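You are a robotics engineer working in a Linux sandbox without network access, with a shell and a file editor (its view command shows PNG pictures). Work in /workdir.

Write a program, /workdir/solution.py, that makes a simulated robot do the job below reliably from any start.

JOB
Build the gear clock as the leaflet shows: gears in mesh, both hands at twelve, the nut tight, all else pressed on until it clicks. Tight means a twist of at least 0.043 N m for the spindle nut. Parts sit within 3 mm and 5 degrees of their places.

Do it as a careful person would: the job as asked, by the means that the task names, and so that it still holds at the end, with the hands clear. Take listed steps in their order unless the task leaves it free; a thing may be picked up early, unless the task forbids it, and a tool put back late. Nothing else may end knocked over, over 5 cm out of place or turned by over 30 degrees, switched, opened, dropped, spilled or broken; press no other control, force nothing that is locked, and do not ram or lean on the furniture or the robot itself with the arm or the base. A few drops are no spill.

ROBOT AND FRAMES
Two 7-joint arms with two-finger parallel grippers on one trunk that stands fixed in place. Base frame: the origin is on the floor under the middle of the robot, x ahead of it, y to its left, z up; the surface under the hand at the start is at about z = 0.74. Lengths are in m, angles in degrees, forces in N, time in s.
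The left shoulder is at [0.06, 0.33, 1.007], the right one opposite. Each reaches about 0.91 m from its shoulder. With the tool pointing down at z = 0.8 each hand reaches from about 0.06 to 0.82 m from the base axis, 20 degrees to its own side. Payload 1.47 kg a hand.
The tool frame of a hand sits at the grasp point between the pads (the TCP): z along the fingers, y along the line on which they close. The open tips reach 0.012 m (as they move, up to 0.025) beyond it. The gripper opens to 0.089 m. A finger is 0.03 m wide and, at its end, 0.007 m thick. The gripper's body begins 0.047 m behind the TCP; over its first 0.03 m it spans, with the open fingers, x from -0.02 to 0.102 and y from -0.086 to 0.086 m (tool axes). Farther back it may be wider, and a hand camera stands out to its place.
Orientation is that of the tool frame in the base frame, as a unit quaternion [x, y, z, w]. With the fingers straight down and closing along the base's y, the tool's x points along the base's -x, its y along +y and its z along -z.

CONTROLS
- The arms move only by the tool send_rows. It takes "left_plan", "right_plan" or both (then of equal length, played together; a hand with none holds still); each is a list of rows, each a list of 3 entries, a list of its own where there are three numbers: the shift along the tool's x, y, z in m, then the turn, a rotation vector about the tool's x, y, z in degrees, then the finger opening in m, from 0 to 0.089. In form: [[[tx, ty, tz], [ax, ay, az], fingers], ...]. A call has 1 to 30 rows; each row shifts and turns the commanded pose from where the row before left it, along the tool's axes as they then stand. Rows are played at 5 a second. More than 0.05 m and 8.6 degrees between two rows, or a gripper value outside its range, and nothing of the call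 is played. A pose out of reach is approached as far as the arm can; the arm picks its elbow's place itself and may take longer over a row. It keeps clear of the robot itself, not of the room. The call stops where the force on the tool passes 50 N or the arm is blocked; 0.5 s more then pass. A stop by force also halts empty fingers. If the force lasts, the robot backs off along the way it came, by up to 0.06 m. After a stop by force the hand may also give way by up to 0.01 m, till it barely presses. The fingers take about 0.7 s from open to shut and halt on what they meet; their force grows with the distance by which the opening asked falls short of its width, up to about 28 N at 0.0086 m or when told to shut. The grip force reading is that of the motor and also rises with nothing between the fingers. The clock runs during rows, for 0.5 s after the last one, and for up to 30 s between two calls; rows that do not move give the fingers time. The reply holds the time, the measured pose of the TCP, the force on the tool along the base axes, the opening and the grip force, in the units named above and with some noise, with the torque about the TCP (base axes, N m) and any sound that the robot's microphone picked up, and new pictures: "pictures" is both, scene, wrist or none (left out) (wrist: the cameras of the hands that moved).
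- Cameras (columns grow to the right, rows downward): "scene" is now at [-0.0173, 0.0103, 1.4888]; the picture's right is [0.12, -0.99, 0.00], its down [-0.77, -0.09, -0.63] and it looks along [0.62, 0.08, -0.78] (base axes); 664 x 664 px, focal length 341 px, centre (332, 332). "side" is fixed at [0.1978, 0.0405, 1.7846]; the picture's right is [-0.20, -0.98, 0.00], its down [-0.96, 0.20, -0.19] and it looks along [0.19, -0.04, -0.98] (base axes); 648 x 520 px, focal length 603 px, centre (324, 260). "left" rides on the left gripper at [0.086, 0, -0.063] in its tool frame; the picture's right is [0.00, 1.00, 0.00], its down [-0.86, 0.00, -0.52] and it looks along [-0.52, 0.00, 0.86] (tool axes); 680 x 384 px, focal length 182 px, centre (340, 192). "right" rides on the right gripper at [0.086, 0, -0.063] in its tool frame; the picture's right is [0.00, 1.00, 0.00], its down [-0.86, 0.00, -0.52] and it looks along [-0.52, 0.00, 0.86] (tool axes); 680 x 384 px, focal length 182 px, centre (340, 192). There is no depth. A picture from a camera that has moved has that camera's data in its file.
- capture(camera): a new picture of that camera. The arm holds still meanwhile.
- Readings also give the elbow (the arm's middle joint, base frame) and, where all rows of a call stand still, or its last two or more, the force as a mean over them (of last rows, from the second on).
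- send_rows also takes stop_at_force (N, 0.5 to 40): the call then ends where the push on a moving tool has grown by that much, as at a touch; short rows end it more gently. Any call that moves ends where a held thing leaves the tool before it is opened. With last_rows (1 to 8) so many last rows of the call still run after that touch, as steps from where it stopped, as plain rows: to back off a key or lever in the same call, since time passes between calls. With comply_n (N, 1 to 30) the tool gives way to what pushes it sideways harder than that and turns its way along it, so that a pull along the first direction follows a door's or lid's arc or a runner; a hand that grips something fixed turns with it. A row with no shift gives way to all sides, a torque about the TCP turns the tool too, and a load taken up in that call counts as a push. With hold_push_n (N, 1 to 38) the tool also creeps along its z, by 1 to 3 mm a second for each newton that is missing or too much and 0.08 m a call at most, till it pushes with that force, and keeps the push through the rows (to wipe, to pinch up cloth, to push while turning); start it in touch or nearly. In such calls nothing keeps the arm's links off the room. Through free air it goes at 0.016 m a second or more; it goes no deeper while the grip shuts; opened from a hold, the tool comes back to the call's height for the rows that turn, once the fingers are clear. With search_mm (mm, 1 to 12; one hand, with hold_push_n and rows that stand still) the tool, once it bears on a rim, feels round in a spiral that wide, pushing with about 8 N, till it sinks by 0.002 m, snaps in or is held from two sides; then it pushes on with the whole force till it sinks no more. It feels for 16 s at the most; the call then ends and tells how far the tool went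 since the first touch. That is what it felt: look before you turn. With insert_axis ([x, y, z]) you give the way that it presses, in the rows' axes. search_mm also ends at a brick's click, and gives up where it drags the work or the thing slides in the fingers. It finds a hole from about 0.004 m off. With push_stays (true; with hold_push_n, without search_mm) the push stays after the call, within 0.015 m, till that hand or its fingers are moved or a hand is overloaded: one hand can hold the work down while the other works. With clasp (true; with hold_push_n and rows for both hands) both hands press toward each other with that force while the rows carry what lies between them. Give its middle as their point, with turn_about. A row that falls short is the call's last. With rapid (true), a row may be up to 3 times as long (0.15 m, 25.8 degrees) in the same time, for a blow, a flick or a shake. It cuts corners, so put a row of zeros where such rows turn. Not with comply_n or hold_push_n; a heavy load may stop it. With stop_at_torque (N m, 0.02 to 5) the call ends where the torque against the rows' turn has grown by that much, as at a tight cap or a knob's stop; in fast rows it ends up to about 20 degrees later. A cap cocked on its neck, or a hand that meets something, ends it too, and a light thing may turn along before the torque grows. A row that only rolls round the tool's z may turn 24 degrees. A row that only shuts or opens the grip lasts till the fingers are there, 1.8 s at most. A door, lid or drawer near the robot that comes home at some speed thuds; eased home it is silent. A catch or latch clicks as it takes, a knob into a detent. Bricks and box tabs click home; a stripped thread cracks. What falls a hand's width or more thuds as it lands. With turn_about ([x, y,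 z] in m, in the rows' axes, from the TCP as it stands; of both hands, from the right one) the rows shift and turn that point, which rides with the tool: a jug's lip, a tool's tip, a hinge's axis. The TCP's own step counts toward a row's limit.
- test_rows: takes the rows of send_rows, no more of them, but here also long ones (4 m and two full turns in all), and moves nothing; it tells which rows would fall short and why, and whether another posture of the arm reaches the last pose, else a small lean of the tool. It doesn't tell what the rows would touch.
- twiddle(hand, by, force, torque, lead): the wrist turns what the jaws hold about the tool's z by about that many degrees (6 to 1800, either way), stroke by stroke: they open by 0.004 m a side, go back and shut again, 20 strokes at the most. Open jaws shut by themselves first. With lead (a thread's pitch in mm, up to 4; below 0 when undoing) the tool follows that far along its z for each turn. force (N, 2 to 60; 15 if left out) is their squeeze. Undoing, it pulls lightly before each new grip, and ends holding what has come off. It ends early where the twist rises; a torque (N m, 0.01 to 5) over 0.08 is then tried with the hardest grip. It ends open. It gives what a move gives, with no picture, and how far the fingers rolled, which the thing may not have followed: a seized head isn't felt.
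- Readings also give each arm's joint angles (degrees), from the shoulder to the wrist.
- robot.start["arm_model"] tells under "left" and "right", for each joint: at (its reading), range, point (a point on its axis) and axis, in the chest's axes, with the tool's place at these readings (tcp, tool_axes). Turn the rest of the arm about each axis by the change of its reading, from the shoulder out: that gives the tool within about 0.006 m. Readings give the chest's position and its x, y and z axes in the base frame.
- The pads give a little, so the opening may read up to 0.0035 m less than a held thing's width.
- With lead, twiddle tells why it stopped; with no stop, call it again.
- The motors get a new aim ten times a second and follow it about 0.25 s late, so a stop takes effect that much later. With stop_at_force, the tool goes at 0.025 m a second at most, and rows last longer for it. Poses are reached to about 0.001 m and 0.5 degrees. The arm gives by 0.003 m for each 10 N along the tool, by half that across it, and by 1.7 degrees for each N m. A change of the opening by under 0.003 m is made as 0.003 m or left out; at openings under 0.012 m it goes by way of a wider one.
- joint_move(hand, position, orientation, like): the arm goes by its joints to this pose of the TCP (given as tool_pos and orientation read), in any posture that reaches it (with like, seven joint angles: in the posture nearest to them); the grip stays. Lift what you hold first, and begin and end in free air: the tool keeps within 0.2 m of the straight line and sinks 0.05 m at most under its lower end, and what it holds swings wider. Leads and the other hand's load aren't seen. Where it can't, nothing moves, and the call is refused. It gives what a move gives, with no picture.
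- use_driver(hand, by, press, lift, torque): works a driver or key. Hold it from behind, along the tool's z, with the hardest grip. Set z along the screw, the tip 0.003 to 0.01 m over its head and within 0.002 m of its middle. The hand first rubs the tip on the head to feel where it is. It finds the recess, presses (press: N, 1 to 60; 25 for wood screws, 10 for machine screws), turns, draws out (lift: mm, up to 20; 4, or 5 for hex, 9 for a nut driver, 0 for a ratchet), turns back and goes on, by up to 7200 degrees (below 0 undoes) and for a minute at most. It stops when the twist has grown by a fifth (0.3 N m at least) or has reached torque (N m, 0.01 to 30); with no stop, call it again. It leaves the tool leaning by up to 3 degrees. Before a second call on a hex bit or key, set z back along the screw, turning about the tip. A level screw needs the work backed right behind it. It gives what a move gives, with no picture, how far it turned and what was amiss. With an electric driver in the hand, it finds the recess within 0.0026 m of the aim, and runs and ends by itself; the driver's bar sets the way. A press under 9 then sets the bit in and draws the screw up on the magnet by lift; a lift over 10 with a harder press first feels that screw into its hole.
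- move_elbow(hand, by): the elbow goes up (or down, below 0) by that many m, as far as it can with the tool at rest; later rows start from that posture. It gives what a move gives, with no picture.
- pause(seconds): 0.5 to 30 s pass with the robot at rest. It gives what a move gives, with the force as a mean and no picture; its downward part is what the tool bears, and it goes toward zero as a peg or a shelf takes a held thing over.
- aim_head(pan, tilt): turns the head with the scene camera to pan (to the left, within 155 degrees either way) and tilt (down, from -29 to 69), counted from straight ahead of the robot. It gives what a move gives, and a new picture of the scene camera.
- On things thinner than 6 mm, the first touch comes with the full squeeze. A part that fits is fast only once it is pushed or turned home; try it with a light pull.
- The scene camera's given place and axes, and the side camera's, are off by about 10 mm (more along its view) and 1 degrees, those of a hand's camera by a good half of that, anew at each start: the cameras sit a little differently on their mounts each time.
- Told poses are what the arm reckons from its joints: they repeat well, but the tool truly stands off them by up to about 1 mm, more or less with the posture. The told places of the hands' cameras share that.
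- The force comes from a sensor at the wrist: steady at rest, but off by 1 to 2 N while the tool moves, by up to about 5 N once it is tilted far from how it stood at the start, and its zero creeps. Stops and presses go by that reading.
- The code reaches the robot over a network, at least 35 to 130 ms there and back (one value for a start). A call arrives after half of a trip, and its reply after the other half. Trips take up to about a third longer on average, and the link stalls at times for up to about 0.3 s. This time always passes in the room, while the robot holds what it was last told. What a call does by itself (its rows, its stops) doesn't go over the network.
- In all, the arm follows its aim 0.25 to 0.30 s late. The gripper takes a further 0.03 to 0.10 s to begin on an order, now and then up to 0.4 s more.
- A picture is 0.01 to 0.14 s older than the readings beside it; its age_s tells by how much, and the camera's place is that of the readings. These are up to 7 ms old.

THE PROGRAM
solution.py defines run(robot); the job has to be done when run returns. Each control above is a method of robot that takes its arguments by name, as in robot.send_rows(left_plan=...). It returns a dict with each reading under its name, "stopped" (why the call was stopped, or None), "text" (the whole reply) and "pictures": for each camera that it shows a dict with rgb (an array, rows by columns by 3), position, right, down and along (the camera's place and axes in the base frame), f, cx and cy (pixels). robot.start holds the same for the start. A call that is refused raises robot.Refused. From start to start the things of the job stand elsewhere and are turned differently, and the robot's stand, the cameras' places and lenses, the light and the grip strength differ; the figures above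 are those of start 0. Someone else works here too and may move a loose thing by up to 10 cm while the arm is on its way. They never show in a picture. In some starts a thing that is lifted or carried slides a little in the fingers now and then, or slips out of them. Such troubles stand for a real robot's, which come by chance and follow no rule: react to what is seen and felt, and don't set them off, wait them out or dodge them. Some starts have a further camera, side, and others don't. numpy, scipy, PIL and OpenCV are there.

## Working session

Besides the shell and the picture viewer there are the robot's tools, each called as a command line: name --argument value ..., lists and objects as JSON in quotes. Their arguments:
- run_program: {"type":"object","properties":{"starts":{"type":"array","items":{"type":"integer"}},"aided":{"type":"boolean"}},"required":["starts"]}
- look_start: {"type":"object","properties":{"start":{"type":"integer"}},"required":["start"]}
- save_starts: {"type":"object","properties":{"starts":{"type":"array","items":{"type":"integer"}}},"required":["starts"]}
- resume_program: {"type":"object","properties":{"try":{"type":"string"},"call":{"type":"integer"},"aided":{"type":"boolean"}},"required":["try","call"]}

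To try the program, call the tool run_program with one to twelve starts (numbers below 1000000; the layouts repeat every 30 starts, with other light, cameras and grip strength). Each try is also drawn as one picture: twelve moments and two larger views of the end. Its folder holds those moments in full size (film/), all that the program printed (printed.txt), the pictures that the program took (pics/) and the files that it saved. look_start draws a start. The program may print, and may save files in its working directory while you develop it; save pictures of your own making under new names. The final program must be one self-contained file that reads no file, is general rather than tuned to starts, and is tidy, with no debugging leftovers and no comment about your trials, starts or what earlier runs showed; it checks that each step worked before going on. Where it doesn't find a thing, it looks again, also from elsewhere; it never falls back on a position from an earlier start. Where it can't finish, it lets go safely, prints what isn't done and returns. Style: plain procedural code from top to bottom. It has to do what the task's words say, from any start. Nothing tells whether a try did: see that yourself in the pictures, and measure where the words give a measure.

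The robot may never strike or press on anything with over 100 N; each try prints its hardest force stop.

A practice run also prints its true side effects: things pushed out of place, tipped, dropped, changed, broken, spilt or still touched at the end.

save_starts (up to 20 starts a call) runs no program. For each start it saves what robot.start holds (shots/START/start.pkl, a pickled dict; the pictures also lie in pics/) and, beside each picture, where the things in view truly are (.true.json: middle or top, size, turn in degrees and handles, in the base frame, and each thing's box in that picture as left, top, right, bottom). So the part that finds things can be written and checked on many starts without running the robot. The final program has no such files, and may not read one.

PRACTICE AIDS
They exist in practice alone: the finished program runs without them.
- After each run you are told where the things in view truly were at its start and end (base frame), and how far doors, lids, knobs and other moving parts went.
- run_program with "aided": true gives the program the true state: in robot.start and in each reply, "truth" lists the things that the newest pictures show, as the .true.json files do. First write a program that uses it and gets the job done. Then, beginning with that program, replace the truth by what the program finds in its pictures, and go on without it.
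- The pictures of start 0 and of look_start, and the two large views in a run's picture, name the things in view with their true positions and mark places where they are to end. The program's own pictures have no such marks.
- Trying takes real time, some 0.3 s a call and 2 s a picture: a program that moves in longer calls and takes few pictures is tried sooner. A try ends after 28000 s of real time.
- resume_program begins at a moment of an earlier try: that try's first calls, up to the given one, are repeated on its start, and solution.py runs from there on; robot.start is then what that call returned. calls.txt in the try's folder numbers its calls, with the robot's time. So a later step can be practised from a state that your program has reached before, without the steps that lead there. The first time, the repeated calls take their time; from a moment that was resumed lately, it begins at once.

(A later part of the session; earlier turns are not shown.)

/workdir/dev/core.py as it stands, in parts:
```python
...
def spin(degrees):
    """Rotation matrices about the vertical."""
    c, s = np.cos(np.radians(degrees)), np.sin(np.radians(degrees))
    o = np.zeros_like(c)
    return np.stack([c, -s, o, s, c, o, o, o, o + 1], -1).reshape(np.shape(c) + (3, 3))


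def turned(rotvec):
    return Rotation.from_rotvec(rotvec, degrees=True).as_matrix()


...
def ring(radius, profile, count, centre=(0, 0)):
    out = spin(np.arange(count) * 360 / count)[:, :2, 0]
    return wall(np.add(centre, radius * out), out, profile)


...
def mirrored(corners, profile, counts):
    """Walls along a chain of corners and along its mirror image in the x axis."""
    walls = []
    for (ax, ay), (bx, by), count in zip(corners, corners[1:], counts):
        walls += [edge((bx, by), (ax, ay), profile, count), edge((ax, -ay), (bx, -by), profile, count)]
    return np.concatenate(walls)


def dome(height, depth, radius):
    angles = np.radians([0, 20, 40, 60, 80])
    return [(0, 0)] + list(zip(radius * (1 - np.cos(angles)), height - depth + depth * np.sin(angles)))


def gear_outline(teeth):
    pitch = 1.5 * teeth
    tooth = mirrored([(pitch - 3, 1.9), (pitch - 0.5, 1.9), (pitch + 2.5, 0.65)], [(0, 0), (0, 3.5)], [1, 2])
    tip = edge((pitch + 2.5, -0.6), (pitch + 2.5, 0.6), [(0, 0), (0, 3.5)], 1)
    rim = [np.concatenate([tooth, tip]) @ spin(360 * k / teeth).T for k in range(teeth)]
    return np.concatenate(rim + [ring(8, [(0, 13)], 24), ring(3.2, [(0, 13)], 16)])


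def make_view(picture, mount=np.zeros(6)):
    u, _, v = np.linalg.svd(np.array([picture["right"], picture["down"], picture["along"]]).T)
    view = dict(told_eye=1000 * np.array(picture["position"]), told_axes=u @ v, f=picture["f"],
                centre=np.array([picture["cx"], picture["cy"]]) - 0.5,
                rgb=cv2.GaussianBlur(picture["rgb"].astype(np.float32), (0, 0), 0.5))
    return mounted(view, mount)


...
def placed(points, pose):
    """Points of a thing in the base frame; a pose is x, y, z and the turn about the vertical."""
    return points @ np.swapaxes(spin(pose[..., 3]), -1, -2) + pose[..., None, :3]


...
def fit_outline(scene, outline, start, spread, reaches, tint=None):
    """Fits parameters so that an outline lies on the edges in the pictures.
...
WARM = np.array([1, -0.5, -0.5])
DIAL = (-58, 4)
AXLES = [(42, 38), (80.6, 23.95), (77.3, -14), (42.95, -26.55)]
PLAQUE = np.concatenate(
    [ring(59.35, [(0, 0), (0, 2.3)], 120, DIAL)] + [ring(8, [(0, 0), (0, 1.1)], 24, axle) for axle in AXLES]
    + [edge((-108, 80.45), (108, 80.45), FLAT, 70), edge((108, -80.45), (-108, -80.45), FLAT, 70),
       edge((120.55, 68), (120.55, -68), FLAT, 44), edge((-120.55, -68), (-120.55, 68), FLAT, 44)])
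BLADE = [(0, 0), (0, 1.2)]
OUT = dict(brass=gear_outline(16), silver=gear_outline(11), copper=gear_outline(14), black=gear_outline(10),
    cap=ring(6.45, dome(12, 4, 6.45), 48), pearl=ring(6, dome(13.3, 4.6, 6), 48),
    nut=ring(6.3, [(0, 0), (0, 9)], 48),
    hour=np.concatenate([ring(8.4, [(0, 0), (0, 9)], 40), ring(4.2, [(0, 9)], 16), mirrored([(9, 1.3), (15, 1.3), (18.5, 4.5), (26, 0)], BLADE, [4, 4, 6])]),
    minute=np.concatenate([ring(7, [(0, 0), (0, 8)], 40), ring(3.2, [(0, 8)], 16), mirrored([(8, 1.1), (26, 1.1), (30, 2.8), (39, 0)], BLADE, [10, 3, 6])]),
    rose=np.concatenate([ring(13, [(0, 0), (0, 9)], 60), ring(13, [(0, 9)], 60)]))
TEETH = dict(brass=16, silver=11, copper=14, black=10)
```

View /workdir/dev/a.png

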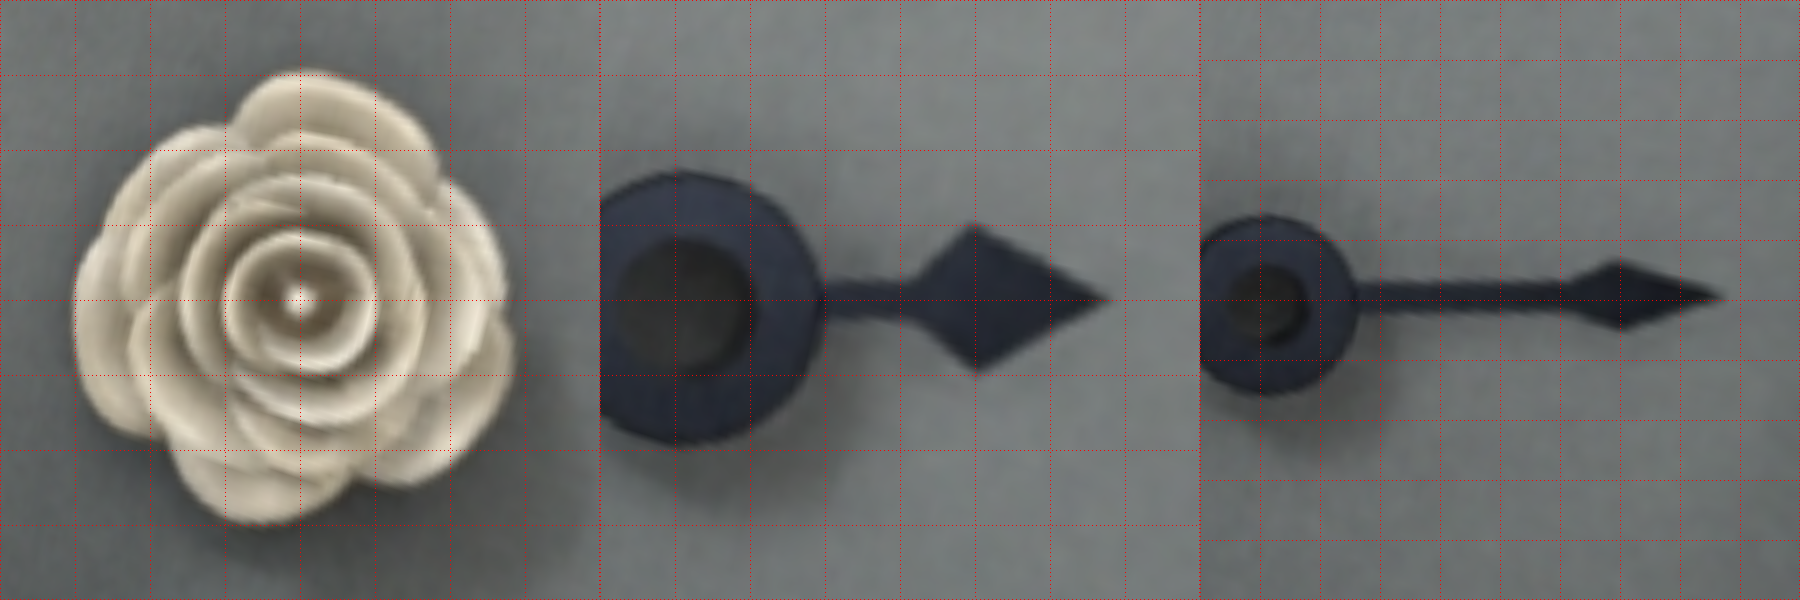

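```bash
cd /workdir/dev; python3 - <<'E'
s=open('core.py').read()
i=s.index("OUT = dict(")
s=s[:i]+'''OUT = dict(brass=gear_outline(16), silver=gear_outline(11), copper=gear_outline(14), black=gear_outline(10),
    cap=ring(6.4, dome(12.1, 4.3, 6.4), 48), pearl=ring(6.05, dome(13.3, 4.4, 6.05), 48),
    nut=ring(6.9, [(0, 0), (0, 10), (2, 10.6)], 48),
    hour=np.concatenate([ring(8.45, [(0, 0), (0, 8.5)], 40), ring(4.3, [(0, 8.5)], 16), mirrored([(9, 1.25), (16, 1.25), (20, 5), (29, 0)], BLADE, [4, 4, 7])]),
    minute=np.concatenate([ring(6.95, [(0, 0), (0, 8.5)], 40), ring(3.25, [(0, 8.5)], 16), mirrored([(8, 1.25), (26, 1.25), (30, 3), (39, 0)], BLADE, [10, 3, 6])]),
    rose=np.concatenate([ring(13.1, [(0, 0), (0, 8.5)], 60), ring(1.2, [(0, 18.3)], 16), ring(5, [(0, 19.5)], 24)]))
TEETH = dict(brass=16, silver=11, copper=14, black=10)
'''
s=s.replace("ring(8, [(0, 13)], 24), ring(3.2, [(0, 13)], 16)","ring(7.7, [(0, 12.7)], 24), ring(3.1, [(0, 12.7)], 16)")
open('core.py','w').write(s)
E
cat > mot.py <<'E'

import pickle
np.set_printoptions(suppress=True,linewidth=200,precision=2)
DOWN = np.array([[-1.,0,0],[0,1,0],[0,0,-1]])
Z=[0,0,0]
S={}
LOG=[]
def log(*a):
    with open('log.txt','a') as f: print(*a,file=f)
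def pose(h):
    r=S['r']; return 1000*np.array(r[h+'_tool_pos']), Rotation.from_quat(r[h+'_orientation']).as_matrix()
def extra(r): return {k:v for k,v in r.items() if not k.startswith(('left_','right_','chest','head','text','pictures','clock','stopped','truth','arm_model','left joints','right joints'))}
def show(h,tag=''):
    r=S['r'];p,R=pose(h)
    log(tag,p.round(1),'e',(p-S[h][0]).round(1),Rotation.from_matrix(R@S[h][1].T).as_rotvec(degrees=True).round(1),'t',r['clock'],'F',r[h+'_force'],'M',r[h+'_moment'][2],'gap',round(1000*r[h+'_finger_gap'],1),r[h+'_finger_force'],(r['stopped'] or '')[:110],extra(r) or '')
def send(h,rows,tag='',**k):
    r=S['robot'].send_rows(**{h+'_plan':[[list(np.array(s)/1000),list(t),g/1000] for s,t,g in rows]},**k); S['r']=r
    p,R=S[h]
    for s,t,g in rows:
        p=p+R@np.array(s); R=R@turned(t)
    S[h]=(p,R); S[h+'g']=rows[-1][2]
    if r['stopped'] or 'hold_push_n' in k: S[h]=(pose(h)[0],pose(h)[1] if any(np.any(t) for s,t,g in rows) else R)
    if tag: show(h,tag)
    return r
def move(h,p,yaw=None,g=None,step=45,wait=1,tag='move',**k):
    if g is None: g=S[h+'g']
    p0,R0=S[h]; p=np.array(p,float)
    R=R0 if yaw is None else spin(yaw)@DOWN
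    rv=Rotation.from_matrix(R0.T@R).as_rotvec(degrees=True)
    n=max(1,int(np.ceil(np.linalg.norm(p-p0)/step)),int(np.ceil(np.linalg.norm(rv)/8)))
    rows=[[(R0@turned(rv*i/n)).T@(p-p0)/n,rv/n,g] for i in range(n)]+[[Z,Z,g]]*wait
    while rows:
        r=send(h,rows[:30],**k); rows=rows[30:]
        if r['stopped']: break
    if tag: show(h,tag)
    return r
def snap(cam,tag=''):
    r=S['robot'].capture(camera=cam)
    p=dict(r['pictures'][cam]); p['tag']=tag; p['cam']=cam
    p['read']={k:v for k,v in S['r'].items() if k not in('pictures','truth','arm_model')}
    LOG.append(p)
    return make_view(p,MOUNT.get(cam,np.zeros(6)))
def init(robot):
    S['robot']=robot; S['r']=dict(robot.start)
    for h in('left','right'): S[h+'g']=min(89,1000*robot.start[h+'_finger_gap']); S[h]=pose(h)
def dump(name='log.pkl'):
    pickle.dump(LOG,open(name,'wb'))
MOUNT=dict(left=np.array([-4.68,0.33,-4.4,-0.24,-0.18,0.07]),right=np.array([0.49,-1.12,0.32,-0.34,0.06,0.66]))
TIP=25.1
PL=np.array([419.7,86.6,759,174.0])
def grab(h,kind,xy,yaw,width,tipz,turn=0):
    move(h,[*xy,830],yaw,width+12,tag='')
    move(h,[*xy,746+tipz+TIP+4],wait=2,tag='')
    p=pose(h)[0]; move(h,S[h][0]+np.r_[np.array(xy)-p[:2],-4],wait=1,tag='at')
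    send(h,[[Z,Z,0]]*2,'grip')
    p,R=pose(h); S['held']=np.r_[xy[0]-p[0],xy[1]-p[1],746-p[2],turn]; S['heldyaw']=yaw
    move(h,S[h][0]+[0,0,50],tag='lift')
def hover(h,kind,xy,z,yaw):
    """part's bottom at z over plaque point xy; returns tool xy that centres it"""
    global PL
    held=np.r_[spin(yaw-S['heldyaw'])@S['held'][:3],S['held'][3]+yaw-S['heldyaw']]
    t=placed(np.array([[*xy,z]]),PL)[0]
    move(h,np.r_[(t-held[:3])[:2],S[h][0][2]],yaw,tag='')
    move(h,t-held[:3],wait=2,tag='hover')
    v=snap(h,'hover '+kind); p=pose(h)[0]
    PL,on=fit_outline(lambda x:[(v,x)],PLAQUE,PL,[3,3,1,1],[4,3,2,1.5,1.5],WARM)
    x,on2=fit_outline(lambda x:[(v,x)],OUT[kind],held+np.r_[p,0],[2,2,.01,5],[2,1.5,1.2,1.2])
    t=placed(np.array([[*xy,z]]),PL)[0]
    log(kind,'plaque',PL,on.sum(),'held shift',spin(-yaw)@(x-held-np.r_[p,0])[:3],'yaw',x[3].round(1),held[3],on2.mean().round(2),'corr',t[:2]-x[:2])
    S['heldz']=held[2]; S['partyaw']=x[3]
    return p[:2]+t[:2]-x[:2]
def align(h,txy,z):
    """goes to told txy with the part's bottom z over the plaque"""
    p=pose(h)[0]; move(h,np.r_[S[h][0][:2]+txy-p[:2],PL[2]+z-S['heldz']],wait=2,tag='')
    for i in range(3):
        p=pose(h)[0]; e=txy-p[:2]; log('  align err',e)
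        if np.linalg.norm(e)<0.4: break
        move(h,S[h][0]+np.r_[e*0.8,0],wait=1,tag='')
def lower(h,d,f,step=2):
    n=int(np.ceil(d/step)); r=send(h,[[[0,0,d/n],Z,S[h+'g']]]*n,'lower %g'%f,stop_at_force=f)
    log('     bottom at',(pose(h)[0][2]+S['heldz']-PL[2]).round(1)); return r
def release(h,width):
    send(h,[[Z,Z,width+8]]*2,'open'); move(h,S[h][0]+[0,0,45],tag='')
E
cat > e4.py <<'E'
def run(robot):
    init(robot)
    move('right',[350,-380,1000],-30,tag='')
    h='left'
    G=[('brass',[368.6,277.95],-0.5),('silver',[366.7,357.9],19.7),('copper',[448.8,359.85],8),('black',[450.7,277.9],15.9)]
    prev=None
    for (k,xy,ph),ax in zip(G,AXLES):
        log('=====',k)
        grab(h,k,xy,30,16,5.5,ph)
        yaw=30; N=TEETH[k]
        if prev:
            n0,ph0,ax0=prev; b=np.degrees(np.arctan2(ax[1]-ax0[1],ax[0]-ax0[0]))+PL[3]
            want=b+180+((b-ph0)*n0+180)/N
            yaw=30+((want-ph)*N+180)%360/N-180/N
        t=hover(h,k,ax,26,yaw); align(h,t,22); lower(h,25,4); lower(h,6,15,1)
        prev=(N,S['partyaw'],ax); release(h,16); snap(h,'after')
    for i,ax in enumerate(AXLES):
        log('===== cap')
        grab(h,'cap',[396.7+46*(i-1),428.05],30,13,2)
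        t=hover(h,'cap',ax,26,30); align(h,t+np.array([[0,0],[0.7,0],[0,1.2],[1.8,0]][i]),22); lower(h,12,3,1)
        for f in (8,15,25): lower(h,12,f,1)
        release(h,13); snap(h,'after')
    move(h,[350,420,1000],40,tag='')
    h='right'
    for i,a in enumerate((0,90)):
        log('===== pearl')
        grab(h,'pearl',np.array([359.8,-188.1])+(i-1)*52*spin(-97)[:2,0],-20,12,2)
        ax=DIAL+47*spin(a)[:2,0]
        t=hover(h,'pearl',ax,14,-20); align(h,t+np.array([[0,0],[0,1.2]][i]),10); lower(h,12,3,1)
        for f in (8,15,25): lower(h,12,f,1)
        release(h,12); snap(h,'after')
    for k,xy,w in (('hour',[485.6,-150.55],17),('minute',[479.2,-202.2],14)):
        log('=====',k)
        grab(h,k,xy,-7,w,2.5,-7)
        t=hover(h,k,DIAL,36,-96); align(h,t,32); lower(h,34,3,1.5)
        for f in (8,15,25): lower(h,12,f,1)
        release(h,w); snap(h,'after')
    log('===== rose')
    grab(h,'rose',[413.4,-196.2],-20,29,2); t=hover(h,'rose',(-1,64),12,-20); align(h,t,8); lower(h,12,3,1)
    for f in (8,15,25): lower(h,12,f,1)
    release(h,29); snap(h,'after')
    log('===== nut')
    grab(h,'nut',[475.2,-256.1],-20,14,2); t=hover(h,'nut',DIAL,36,-20); align(h,t,32); lower(h,14,3,1)
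    dump()
E
cat core.py mot.py e4.py > ../solution.py
```

```text
(no output)
```

run_program --starts '[0]'

```text
start 0: the program ran to its end; ended at 352 s after 241 calls; force stops 0; side effects: clock nut is still touched; picture: runs/006_start0/film.png
truly, at the start (base frame, m): clock plaque middle [0.419, 0.086, 0.764], turned 174.0 degrees; brass gear middle [0.368, 0.277, 0.752], turned 22.0 degrees; silver gear middle [0.366, 0.357, 0.752], turned -13.0 degrees; copper gear middle [0.448, 0.359, 0.752], turned 8.0 degrees; black gear middle [0.45, 0.277, 0.752], turned -20.0 degrees; red axle cap middle [0.35, 0.427, 0.752], turned -90.0 degrees; red axle cap middle [0.396, 0.427, 0.752], turned -90.0 degrees; red axle cap middle [0.442, 0.427, 0.752], turned -90.0 degrees; red axle cap middle [0.488, 0.427, 0.752], turned -90.0 degrees; hour pearl middle [0.366, -0.136, 0.753], turned -97.0 degrees; hour pearl middle [0.36, -0.188, 0.753], turned -97.0 degrees; hour pearl middle [0.354, -0.239, 0.753], turned -97.0 degrees; hour pearl middle [0.348, -0.291, 0.753], turned -97.0 degrees; cream rose stud middle [0.413, -0.196, 0.756], turned -97.0 degrees; pink rose stud middle [0.4, -0.311, 0.756], turned -97.0 degrees; brown rose stud middle [0.42, -0.138, 0.756], turned -97.0 degrees
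truly, at the end (base frame, m): clock plaque middle [0.42, 0.087, 0.764], turned 174.0 degrees; brass gear middle [0.374, 0.053, 0.766], turned 25.0 degrees; silver gear middle [0.337, 0.071, 0.766], turned -23.0 degrees; copper gear middle [0.344, 0.109, 0.766], turned 23.0 degrees; black gear middle [0.379, 0.117, 0.766], turned -52.0 degrees; red axle cap middle [0.374, 0.053, 0.779], turned -83.0 degrees; red axle cap middle [0.337, 0.071, 0.779], turned -82.0 degrees; red axle cap middle [0.344, 0.109, 0.779], turned -83.0 degrees; red axle cap middle [0.379, 0.118, 0.779], turned -84.0 degrees; hour pearl middle [0.383, -0.161, 0.753], turned -96.0 degrees; hour pearl middle [0.472, 0.031, 0.768], turned -90.0 degrees; hour pearl middle [0.354, -0.239, 0.753], turned -97.0 degrees; hour pearl middle [0.348, -0.291, 0.753], turned -97.0 degrees; cream rose stud middle [0.414, 0.024, 0.768], turned -96.0 degrees; pink rose stud middle [0.4, -0.311, 0.756], turned -97.0 degrees; brown rose stud middle [0.42, -0.138, 0.756], turned -97.0 degrees
```

```bash
cd /workdir; sed 's/stopped in row \([0-9]*\) ([a-z]* hand): the force on the tool changed by as much as was asked.*line/STOP\1/; s/stopped in row \([0-9]*\) ([a-z]* hand): the force on the tool changed by as much as was asked; the commanded pose n/STOP\1/' runs/006_start0/log.txt | grep -v '^lift\|^at \|^hover\|^open' | cut -c1-230
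```

```text
===== brass
grip [369.3 278.8 777. ] e [0.4 0.6 0.4] [ 0.2 -0.2  0. ] t 7.9 F [0.0, 0.1, -0.1] M 0.0 gap 15.7 27.1  
brass plaque [419.57  87.12 759.58 174.04] 314 held shift [0.82 1.16 0.  ] yaw -0.8 -0.5 0.7 corr [ 0.02 -1.47]
  align err [-0.38 -0.07]
lower 4 [375.   53.2 790.6] e [0. 0. 0.] [ 0.  -0.1  0. ] t 17.0 F [1.1, 0.2, 0.3] M -0.01 gap 15.7 27.8 STOP13ow l 
     bottom at 0.0
lower 15 [375.2  53.1 790.3] e [ 0.2 -0.1  5.7] [0.  0.  0.1] t 18.8 F [-3.7, 4.2, 13.5] M 0.03 gap 15.7 28.7  
     bottom at -0.3
===== silver
grip [366.3 357.7 777.3] e [-0.5 -0.7  0.7] [0. 0. 0.] t 27.9 F [0.1, 0.5, 0.4] M 0.0 gap 16.1 28.3  
silver plaque [419.65  86.87 759.32 174.03] 287 held shift [0.69 0.53 0.  ] yaw 19.3 19.322178912247857 0.56 corr [ 0.77 -0.87]
  align err [-0.53  0.13]
  align err [0.67 0.33]
  align err [-0.43  0.13]
lower 4 [336.7  70.8 791. ] e [0. 0. 0.] [-0.1 -0.   0. ] t 40.3 F [-0.3, -0.3, -0.3] M 0.0 gap 16.1 27.8 STOP13ow l 
     bottom at 0.4
lower 15 [336.9  70.6 790.8] e [0. 0. 0.] [-0.1 -0.   0. ] t 42.4 F [-0.2, -0.2, -0.4] M 0.01 gap 16.1 28.4 STOP6ow li 
     bottom at 0.2
===== copper
grip [448.9 360.  777.2] e [-0.3  0.3  0.6] [0.2 0.1 0. ] t 50.6 F [0.0, 0.2, -0.2] M 0.01 gap 14.7 28.1  
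copper plaque [419.67  86.84 759.62 174.01] 254 held shift [0.95 0.67 0.  ] yaw 10.1 10.294425627877189 0.77 corr [ 0.9  -1.28]
  align err [-0.7  -0.18]
  align err [-0.8  -0.18]
  align err [0.4  0.02]
lower 4 [344.2 108.4 809.4] e [0. 0. 0.] [ 0.2 -0.3  0.1] t 60.1 F [2.3, 1.6, -1.1] M 0.0 gap 14.7 27.8 STOP4ow li 
     bottom at 18.6
lower 15 [344.3 108.4 804.8] e [0.1 0.  1.4] [ 0.3 -0.3  0.1] t 61.9 F [2.1, 3.0, 0.7] M 0.0 gap 14.7 28.2  
     bottom at 14.0
===== black
grip [451.2 277.4 777.2] e [-0.4 -0.9  0.6] [ 0.   0.  -0.2] t 69.9 F [-0.1, 0.2, -0.1] M 0.01 gap 16.1 27.7  
black plaque [419.53  86.86 759.16 173.95] 268 held shift [-0.01  0.11  0.  ] yaw -4.1 1.7083468747771349 0.62 corr [1.02 0.57]
  align err [-0.18  0.57]
  align err [ 0.02 -0.53]
  align err [ 0.02 -0.53]
lower 4 [380.4 116.6 790.9] e [0. 0. 0.] [ 0.1  0.2 -0.2] t 81.6 F [0.4, -0.1, 0.2] M 0.0 gap 15.7 27.7 STOP13ow l 
     bottom at 0.5
lower 15 [381.1 116.7 790.1] e [0.7 0.1 5.2] [ 0.1  0.2 -0.1] t 83.5 F [-4.0, 3.6, 12.3] M 0.06 gap 15.7 28.1  
     bottom at -0.3
===== cap
grip [350.8 427.7 773. ] e [-0.1  0.1 -0.1] [ 0.1 -0.1 -0.1] t 92.1 F [0.1, 0.0, -0.3] M 0.0 gap 12.9 27.6  
cap plaque [419.69  86.88 759.48 174.04] 246 held shift [ 0.69  0.56 -0.  ] yaw 0.0 0.0 0.92 corr [ 0.75 -0.94]
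  align err [-0.85 -0.14]
  align err [ 0.65 -0.04]
  align err [-0.75 -0.14]
lower 3 [373.8  52.6 801.6] e [0. 0. 0.] [ 0.2  0.1 -0.2] t 104.1 F [0.8, 0.7, 0.3] M 0.0 gap 12.9 28.3 STOP9ow li 
     bottom at 15.1
lower 8 [374.   52.5 801.5] e [0. 0. 0.] [ 0.2  0.1 -0.2] t 105.9 F [-0.3, 1.0, 1.1] M 0.01 gap 12.9 28.5 STOP6ow li 
     bottom at 15.0
lower 15 [373.9  52.9 800.3] e [0. 0. 0.] [ 0.1 -0.1 -0.2] t 107.8 F [0.3, 0.1, 0.0] M 0.0 gap 12.9 27.5 STOP7ow li {'heard': 'snap'}
     bottom at 13.8
lower 25 [374.1  52.6 797.5] e [ 0.2 -0.3  9.2] [ 0.3 -0.1 -0.1] t 110.9 F [-5.4, 8.8, 20.0] M -0.01 gap 12.9 28.0  
     bottom at 11.0
===== cap
grip [396.7 428.2 773.9] e [-0.2 -0.8  0.8] [ 0.1 -0.1 -0.2] t 119.9 F [0.2, 0.0, -0.1] M 0.0 gap 12.9 27.7  
cap plaque [419.5   86.69 759.54 174.06] 246 held shift [0.64 0.77 0.  ] yaw 0.0 0.0 0.85 corr [-0.12  0.07]
  align err [0.38 0.57]
  align err [0.38 0.57]
  align err [-0.52 -0.93]
lower 3 [337.3  70.4 802.4] e [0. 0. 0.] [ 0.1 -0.1 -0.2] t 131.9 F [-0.1, 0.1, 0.9] M 0.0 gap 12.9 28.0 STOP9ow li 
     bottom at 15.0
lower 8 [337.4  70.4 802.4] e [0. 0. 0.] [ 0.1 -0.1 -0.2] t 133.6 F [-0.1, 0.3, 1.2] M -0.01 gap 12.9 27.5 STOP6ow li 
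     bottom at 15.0
lower 15 [337.4  70.9 801.2] e [0. 0. 0.] [ 0.1 -0.1 -0.2] t 135.5 F [0.2, 0.0, 0.3] M -0.01 gap 12.9 28.1 STOP7ow li {'heard': 'snap'}
     bottom at 13.8
lower 25 [337.4  70.8 797.3] e [ 0.  -0.1  8.1] [ 0.3  0.1 -0.1] t 138.5 F [-6.4, 8.4, 20.5] M -0.02 gap 12.9 28.5  
     bottom at 9.9
===== cap
grip [442.9 428.4 773.3] e [ 0.6 -0.4  0.2] [ 0.   0.  -0.1] t 148.1 F [0.0, 0.1, 0.0] M 0.0 gap 12.9 27.7  
cap plaque [419.51  86.76 759.29 174.03] 229 held shift [ 0.31  0.79 -0.  ] yaw 0.0 0.0 0.67 corr [0.21 0.03]
  align err [-0.69  0.03]
  align err [0.31 0.43]
  align err [-0.39 -0.97]
lower 3 [344.5 108.8 802.3] e [0. 0. 0.] [ 0.   0.  -0.1] t 159.8 F [0.6, -0.5, -0.5] M 0.0 gap 12.9 27.9 STOP9ow li 
     bottom at 15.7
lower 8 [344.8 108.7 802.2] e [0. 0. 0.] [-0.1 -0.1 -0.1] t 161.6 F [0.0, 0.4, 0.6] M 0.0 gap 12.9 28.0 STOP6ow li 
     bottom at 15.6
lower 15 [344.7 108.6 800.8] e [0. 0. 0.] [-0.1 -0.3 -0.1] t 163.9 F [0.6, -0.2, -0.7] M 0.0 gap 12.9 27.6 STOP9ow li {'heard': 'snap'}
     bottom at 14.2
lower 25 [345.1 108.8 797.5] e [0.4 0.2 8.7] [-0.1 -0.4 -0.1] t 166.9 F [-4.3, 4.1, 20.8] M -0.01 gap 12.9 28.1  
     bottom at 10.9
===== cap
grip [488.8 428.5 772.4] e [ 0.1  1.1 -0.7] [0. 0. 0.] t 176.4 F [0.2, 0.5, -0.3] M 0.0 gap 12.9 27.9  
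cap plaque [419.29  87.16 759.32 173.92] 254 held shift [ 0.32  1.07 -0.  ] yaw 0.0 0.0 0.83 corr [-0.15 -1.93]
  align err [0.45 0.27]
  align err [0.45 0.27]
  align err [-0.85  0.27]
lower 3 [380.8 117.5 804.1] e [0. 0. 0.] [0.1 0.  0. ] t 187.5 F [-1.1, 0.1, -0.3] M 0.0 gap 12.9 28.2 STOP6ow li 
     bottom at 18.4
lower 8 [380.6 117.5 801.1] e [0. 0. 0.] [0.1 0.  0. ] t 189.7 F [-1.2, 0.5, 0.8] M 0.0 gap 12.9 28.0 STOP8ow li 
     bottom at 15.4
lower 15 [380.5 118.  799.7] e [0. 0. 0.] [ 0.1  0.  -0.1] t 191.6 F [-0.8, 0.3, -0.7] M -0.01 gap 12.9 28.2 STOP7ow li {'heard': 'snap'}
     bottom at 14.0
lower 25 [381.1 117.9 797.4] e [ 0.6 -0.1  9.7] [ 0.   0.  -0.1] t 194.6 F [-8.7, 6.5, 20.7] M -0.04 gap 12.9 28.0  
     bottom at 11.7
===== pearl
grip [ 366.1 -136.9  773.6] e [-0.2  0.4  0.5] [-0.1  0.1  0.1] t 205.7 F [0.0, 0.2, 0.0] M 0.01 gap 0.0 22.6  
pearl plaque [419.64  85.9  759.23 173.93] 249 held shift [-2.47 -0.97 -0.  ] yaw -0.0 0.0 0.19 corr [ 2.36 -1.89]
  align err [-0.24 -0.19]
lower 3 [433.1  80.9 791. ] e [0. 0. 0.] [-0.1  0.2  0.2] t 214.1 F [-0.3, -0.2, 1.0] M 0.01 gap 0.0 22.2 STOP10ow  
     bottom at 4.2
lower 8 [433.4  80.7 791. ] e [0. 0. 0.] [-0.1  0.2  0.2] t 216.0 F [-0.1, 0.4, 0.7] M 0.0 gap 0.0 22.9 STOP7ow l 
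     bottom at 4.2
lower 15 [433.   80.8 791. ] e [0. 0. 0.] [0.1 0.1 0.2] t 218.1 F [0.1, 0.3, 0.6] M 0.01 gap 0.0 22.9 STOP8ow l 
     bottom at 4.2
lower 25 [433.4  81.1 790.8] e [ 0.4  0.3 11.8] [ 0.3 -0.1  0.2] t 221.1 F [-5.8, -6.4, 21.7] M 0.01 gap 0.0 23.1  
     bottom at 4.0
===== pearl
grip [ 360.1 -187.6  772.1] e [-0.4 -0.1 -1. ] [ 0.1 -0.   0.1] t 230.1 F [0.1, -0.1, 0.1] M 0.0 gap 11.5 28.2  
pearl plaque [419.37  85.56 759.19 174.  ] 210 held shift [ 0.04  0.75 -0.  ] yaw 0.0 0.0 0.62 corr [ 0.32 -0.61]
  align err [-0.68  0.39]
  align err [ 0.52 -0.71]
  align err [-0.68  0.19]
lower 3 [471.4  29.1 792.9] e [0. 0. 0.] [0.  0.1 0.2] t 240.7 F [0.0, 0.1, 0.1] M 0.01 gap 11.5 27.8 STOP6ow l 
     bottom at 7.6
lower 8 [471.4  28.9 792.7] e [0. 0. 0.] [0.  0.1 0.2] t 242.2 F [0.1, -0.3, 0.2] M 0.0 gap 11.5 28.6 STOP5ow l 
     bottom at 7.4
lower 15 [471.2  28.7 789.5] e [0. 0. 0.] [-0.1  0.   0.2] t 244.5 F [0.2, 0.0, -5.0] M 0.0 gap 11.5 28.0 STOP8ow l {'heard': 'snap'}
     bottom at 4.2
lower 25 [472.1  29.4 786.9] e [0.9 0.7 9.4] [-0.  -0.2 -0. ] t 247.5 F [-3.7, -7.4, 12.8] M -0.01 gap 11.9 28.2  
     bottom at 1.6
===== hour
grip [ 485.8 -150.8  776.6] e [0.  0.6 3. ] [ 0.1 -0.1 -0.1] t 255.8 F [0.1, 0.3, 0.5] M 0.01 gap 16.8 28.1  
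hour plaque [420.12  86.71 758.92 174.15] 302 held shift [-0.11  0.19 -0.  ] yaw -95.5 -96.0 0.66 corr [ 0.36 -0.37]
  align err [0.06 0.93]
  align err [ 0.36 -0.27]
  align err [ 0.36 -0.07]
lower 3 [476.8  76.  802. ] e [0. 0. 0.] [ 0.1 -0.2 -0. ] t 269.0 F [0.2, 0.2, -0.2] M 0.02 gap 16.8 28.0 STOP18ow  
     bottom at 12.5
lower 8 [477.4  76.  794.9] e [0. 0. 0.] [ 0.1 -0.2 -0. ] t 272.1 F [0.2, -0.1, 0.8] M 0.01 gap 16.8 27.9 STOP12ow  
     bottom at 5.4
lower 15 [477.9  77.5 790. ] e [0.5 1.5 7.1] [ 0.1 -0.3 -0.1] t 275.1 F [-2.8, -2.5, 11.4] M 0.01 gap 16.8 28.5  
     bottom at 0.5
lower 25 [478.1  78.2 785.7] e [ 0.7  2.2 14.8] [ 0.2 -0.1 -0.2] t 278.1 F [-8.4, -6.9, 25.1] M -0.01 gap 16.8 27.4  
     bottom at -3.8
===== minute
grip [ 479.2 -202.1  773.7] e [0.  0.2 0.1] [ 0.2 -0.   0.2] t 287.8 F [0.2, 0.0, 0.1] M 0.01 gap 14.0 28.3  
minute plaque [420.26  86.83 759.06 174.16] 301 held shift [ 0.03  0.   -0.  ] yaw -95.9 -96.0 0.77 corr [-0.35 -0.72]
  align err [0.95 0.68]
  align err [-0.25  0.18]
lower 3 [478.   76.9 815.7] e [0. 0. 0.] [ 0.1 -0.1 -0.2] t 297.4 F [0.0, 0.2, -0.1] M 0.02 gap 14.0 27.7 STOP5ow l 
     bottom at 28.9
lower 8 [478.   76.9 808.3] e [0. 0. 0.] [ 0.1 -0.1 -0.2] t 300.6 F [0.0, 0.2, 0.0] M 0.02 gap 14.0 27.8 STOP12ow  
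     bottom at 21.5
lower 15 [477.5  76.7 801.4] e [-0.5 -0.2  5.1] [-0.  -0.2 -0.2] t 303.6 F [-3.6, -4.4, 7.3] M 0.02 gap 14.0 27.9  
     bottom at 14.6
lower 25 [478.   78.2 797.5] e [ 0.   1.3 13.2] [ 0.2 -0.2 -0.2] t 306.6 F [-9.5, -8.3, 22.0] M 0.0 gap 14.0 28.1  
     bottom at 10.7
===== rose
grip [ 413.4 -196.7  773.5] e [-0.3 -0.   0.4] [-0.1  0.2 -0. ] t 316.3 F [0.0, 0.4, 0.3] M 0.02 gap 29.0 27.7  
rose plaque [420.    86.46 759.34 174.38] 210 held shift [0.47 0.27 0.  ] yaw 0.0 0.0 0.55 corr [ 0.29 -0.73]
  align err [-0.71  0.17]
  align err [0.39 0.27]
  align err [-1.01 -1.03]
lower 3 [414.   22.2 790.7] e [0. 0. 0.] [ 0.4 -0.2 -0. ] t 327.2 F [0.0, -0.1, -0.1] M 0.01 gap 29.0 27.8 STOP8ow l 
     bottom at 3.9
lower 8 [414.   22.1 787. ] e [0. 0. 0.] [ 0.3 -0.1  0.1] t 329.7 F [0.1, -0.1, 1.0] M 0.01 gap 29.0 27.8 STOP9ow l 
     bottom at 0.2
lower 15 [414.   22.1 787. ] e [0. 0. 0.] [ 0.3 -0.1  0.1] t 332.2 F [-0.4, -0.4, 1.7] M 0.01 gap 29.0 27.8 STOP10ow  
     bottom at 0.2
lower 25 [414.4  22.2 785.6] e [ 0.4  0.1 10.6] [ 0.4 -0.3 -0. ] t 335.2 F [-6.5, -7.6, 22.1] M 0.01 gap 29.0 28.2  {'heard': 'snap'}
     bottom at -1.2
===== nut
grip [ 475.4 -256.7  772.2] e [-0.9 -1.  -0.9] [ 0.2  0.1 -0. ] t 344.0 F [0.1, 0.4, 0.1] M 0.01 gap 13.6 27.8  
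nut plaque [419.6   86.62 759.08 174.28] 227 held shift [-0.15  0.22  0.  ] yaw -0.0 0.0 0.77 corr [0.17 1.4 ]
  align err [-0.23 -0.3 ]
lower 3 [477.7  76.1 813.1] e [0. 0. 0.] [0.2 0.1 0.1] t 351.9 F [-0.1, 0.0, 0.1] M 0.0 gap 13.6 28.2 STOP5ow l 
     bottom at 27.8
```

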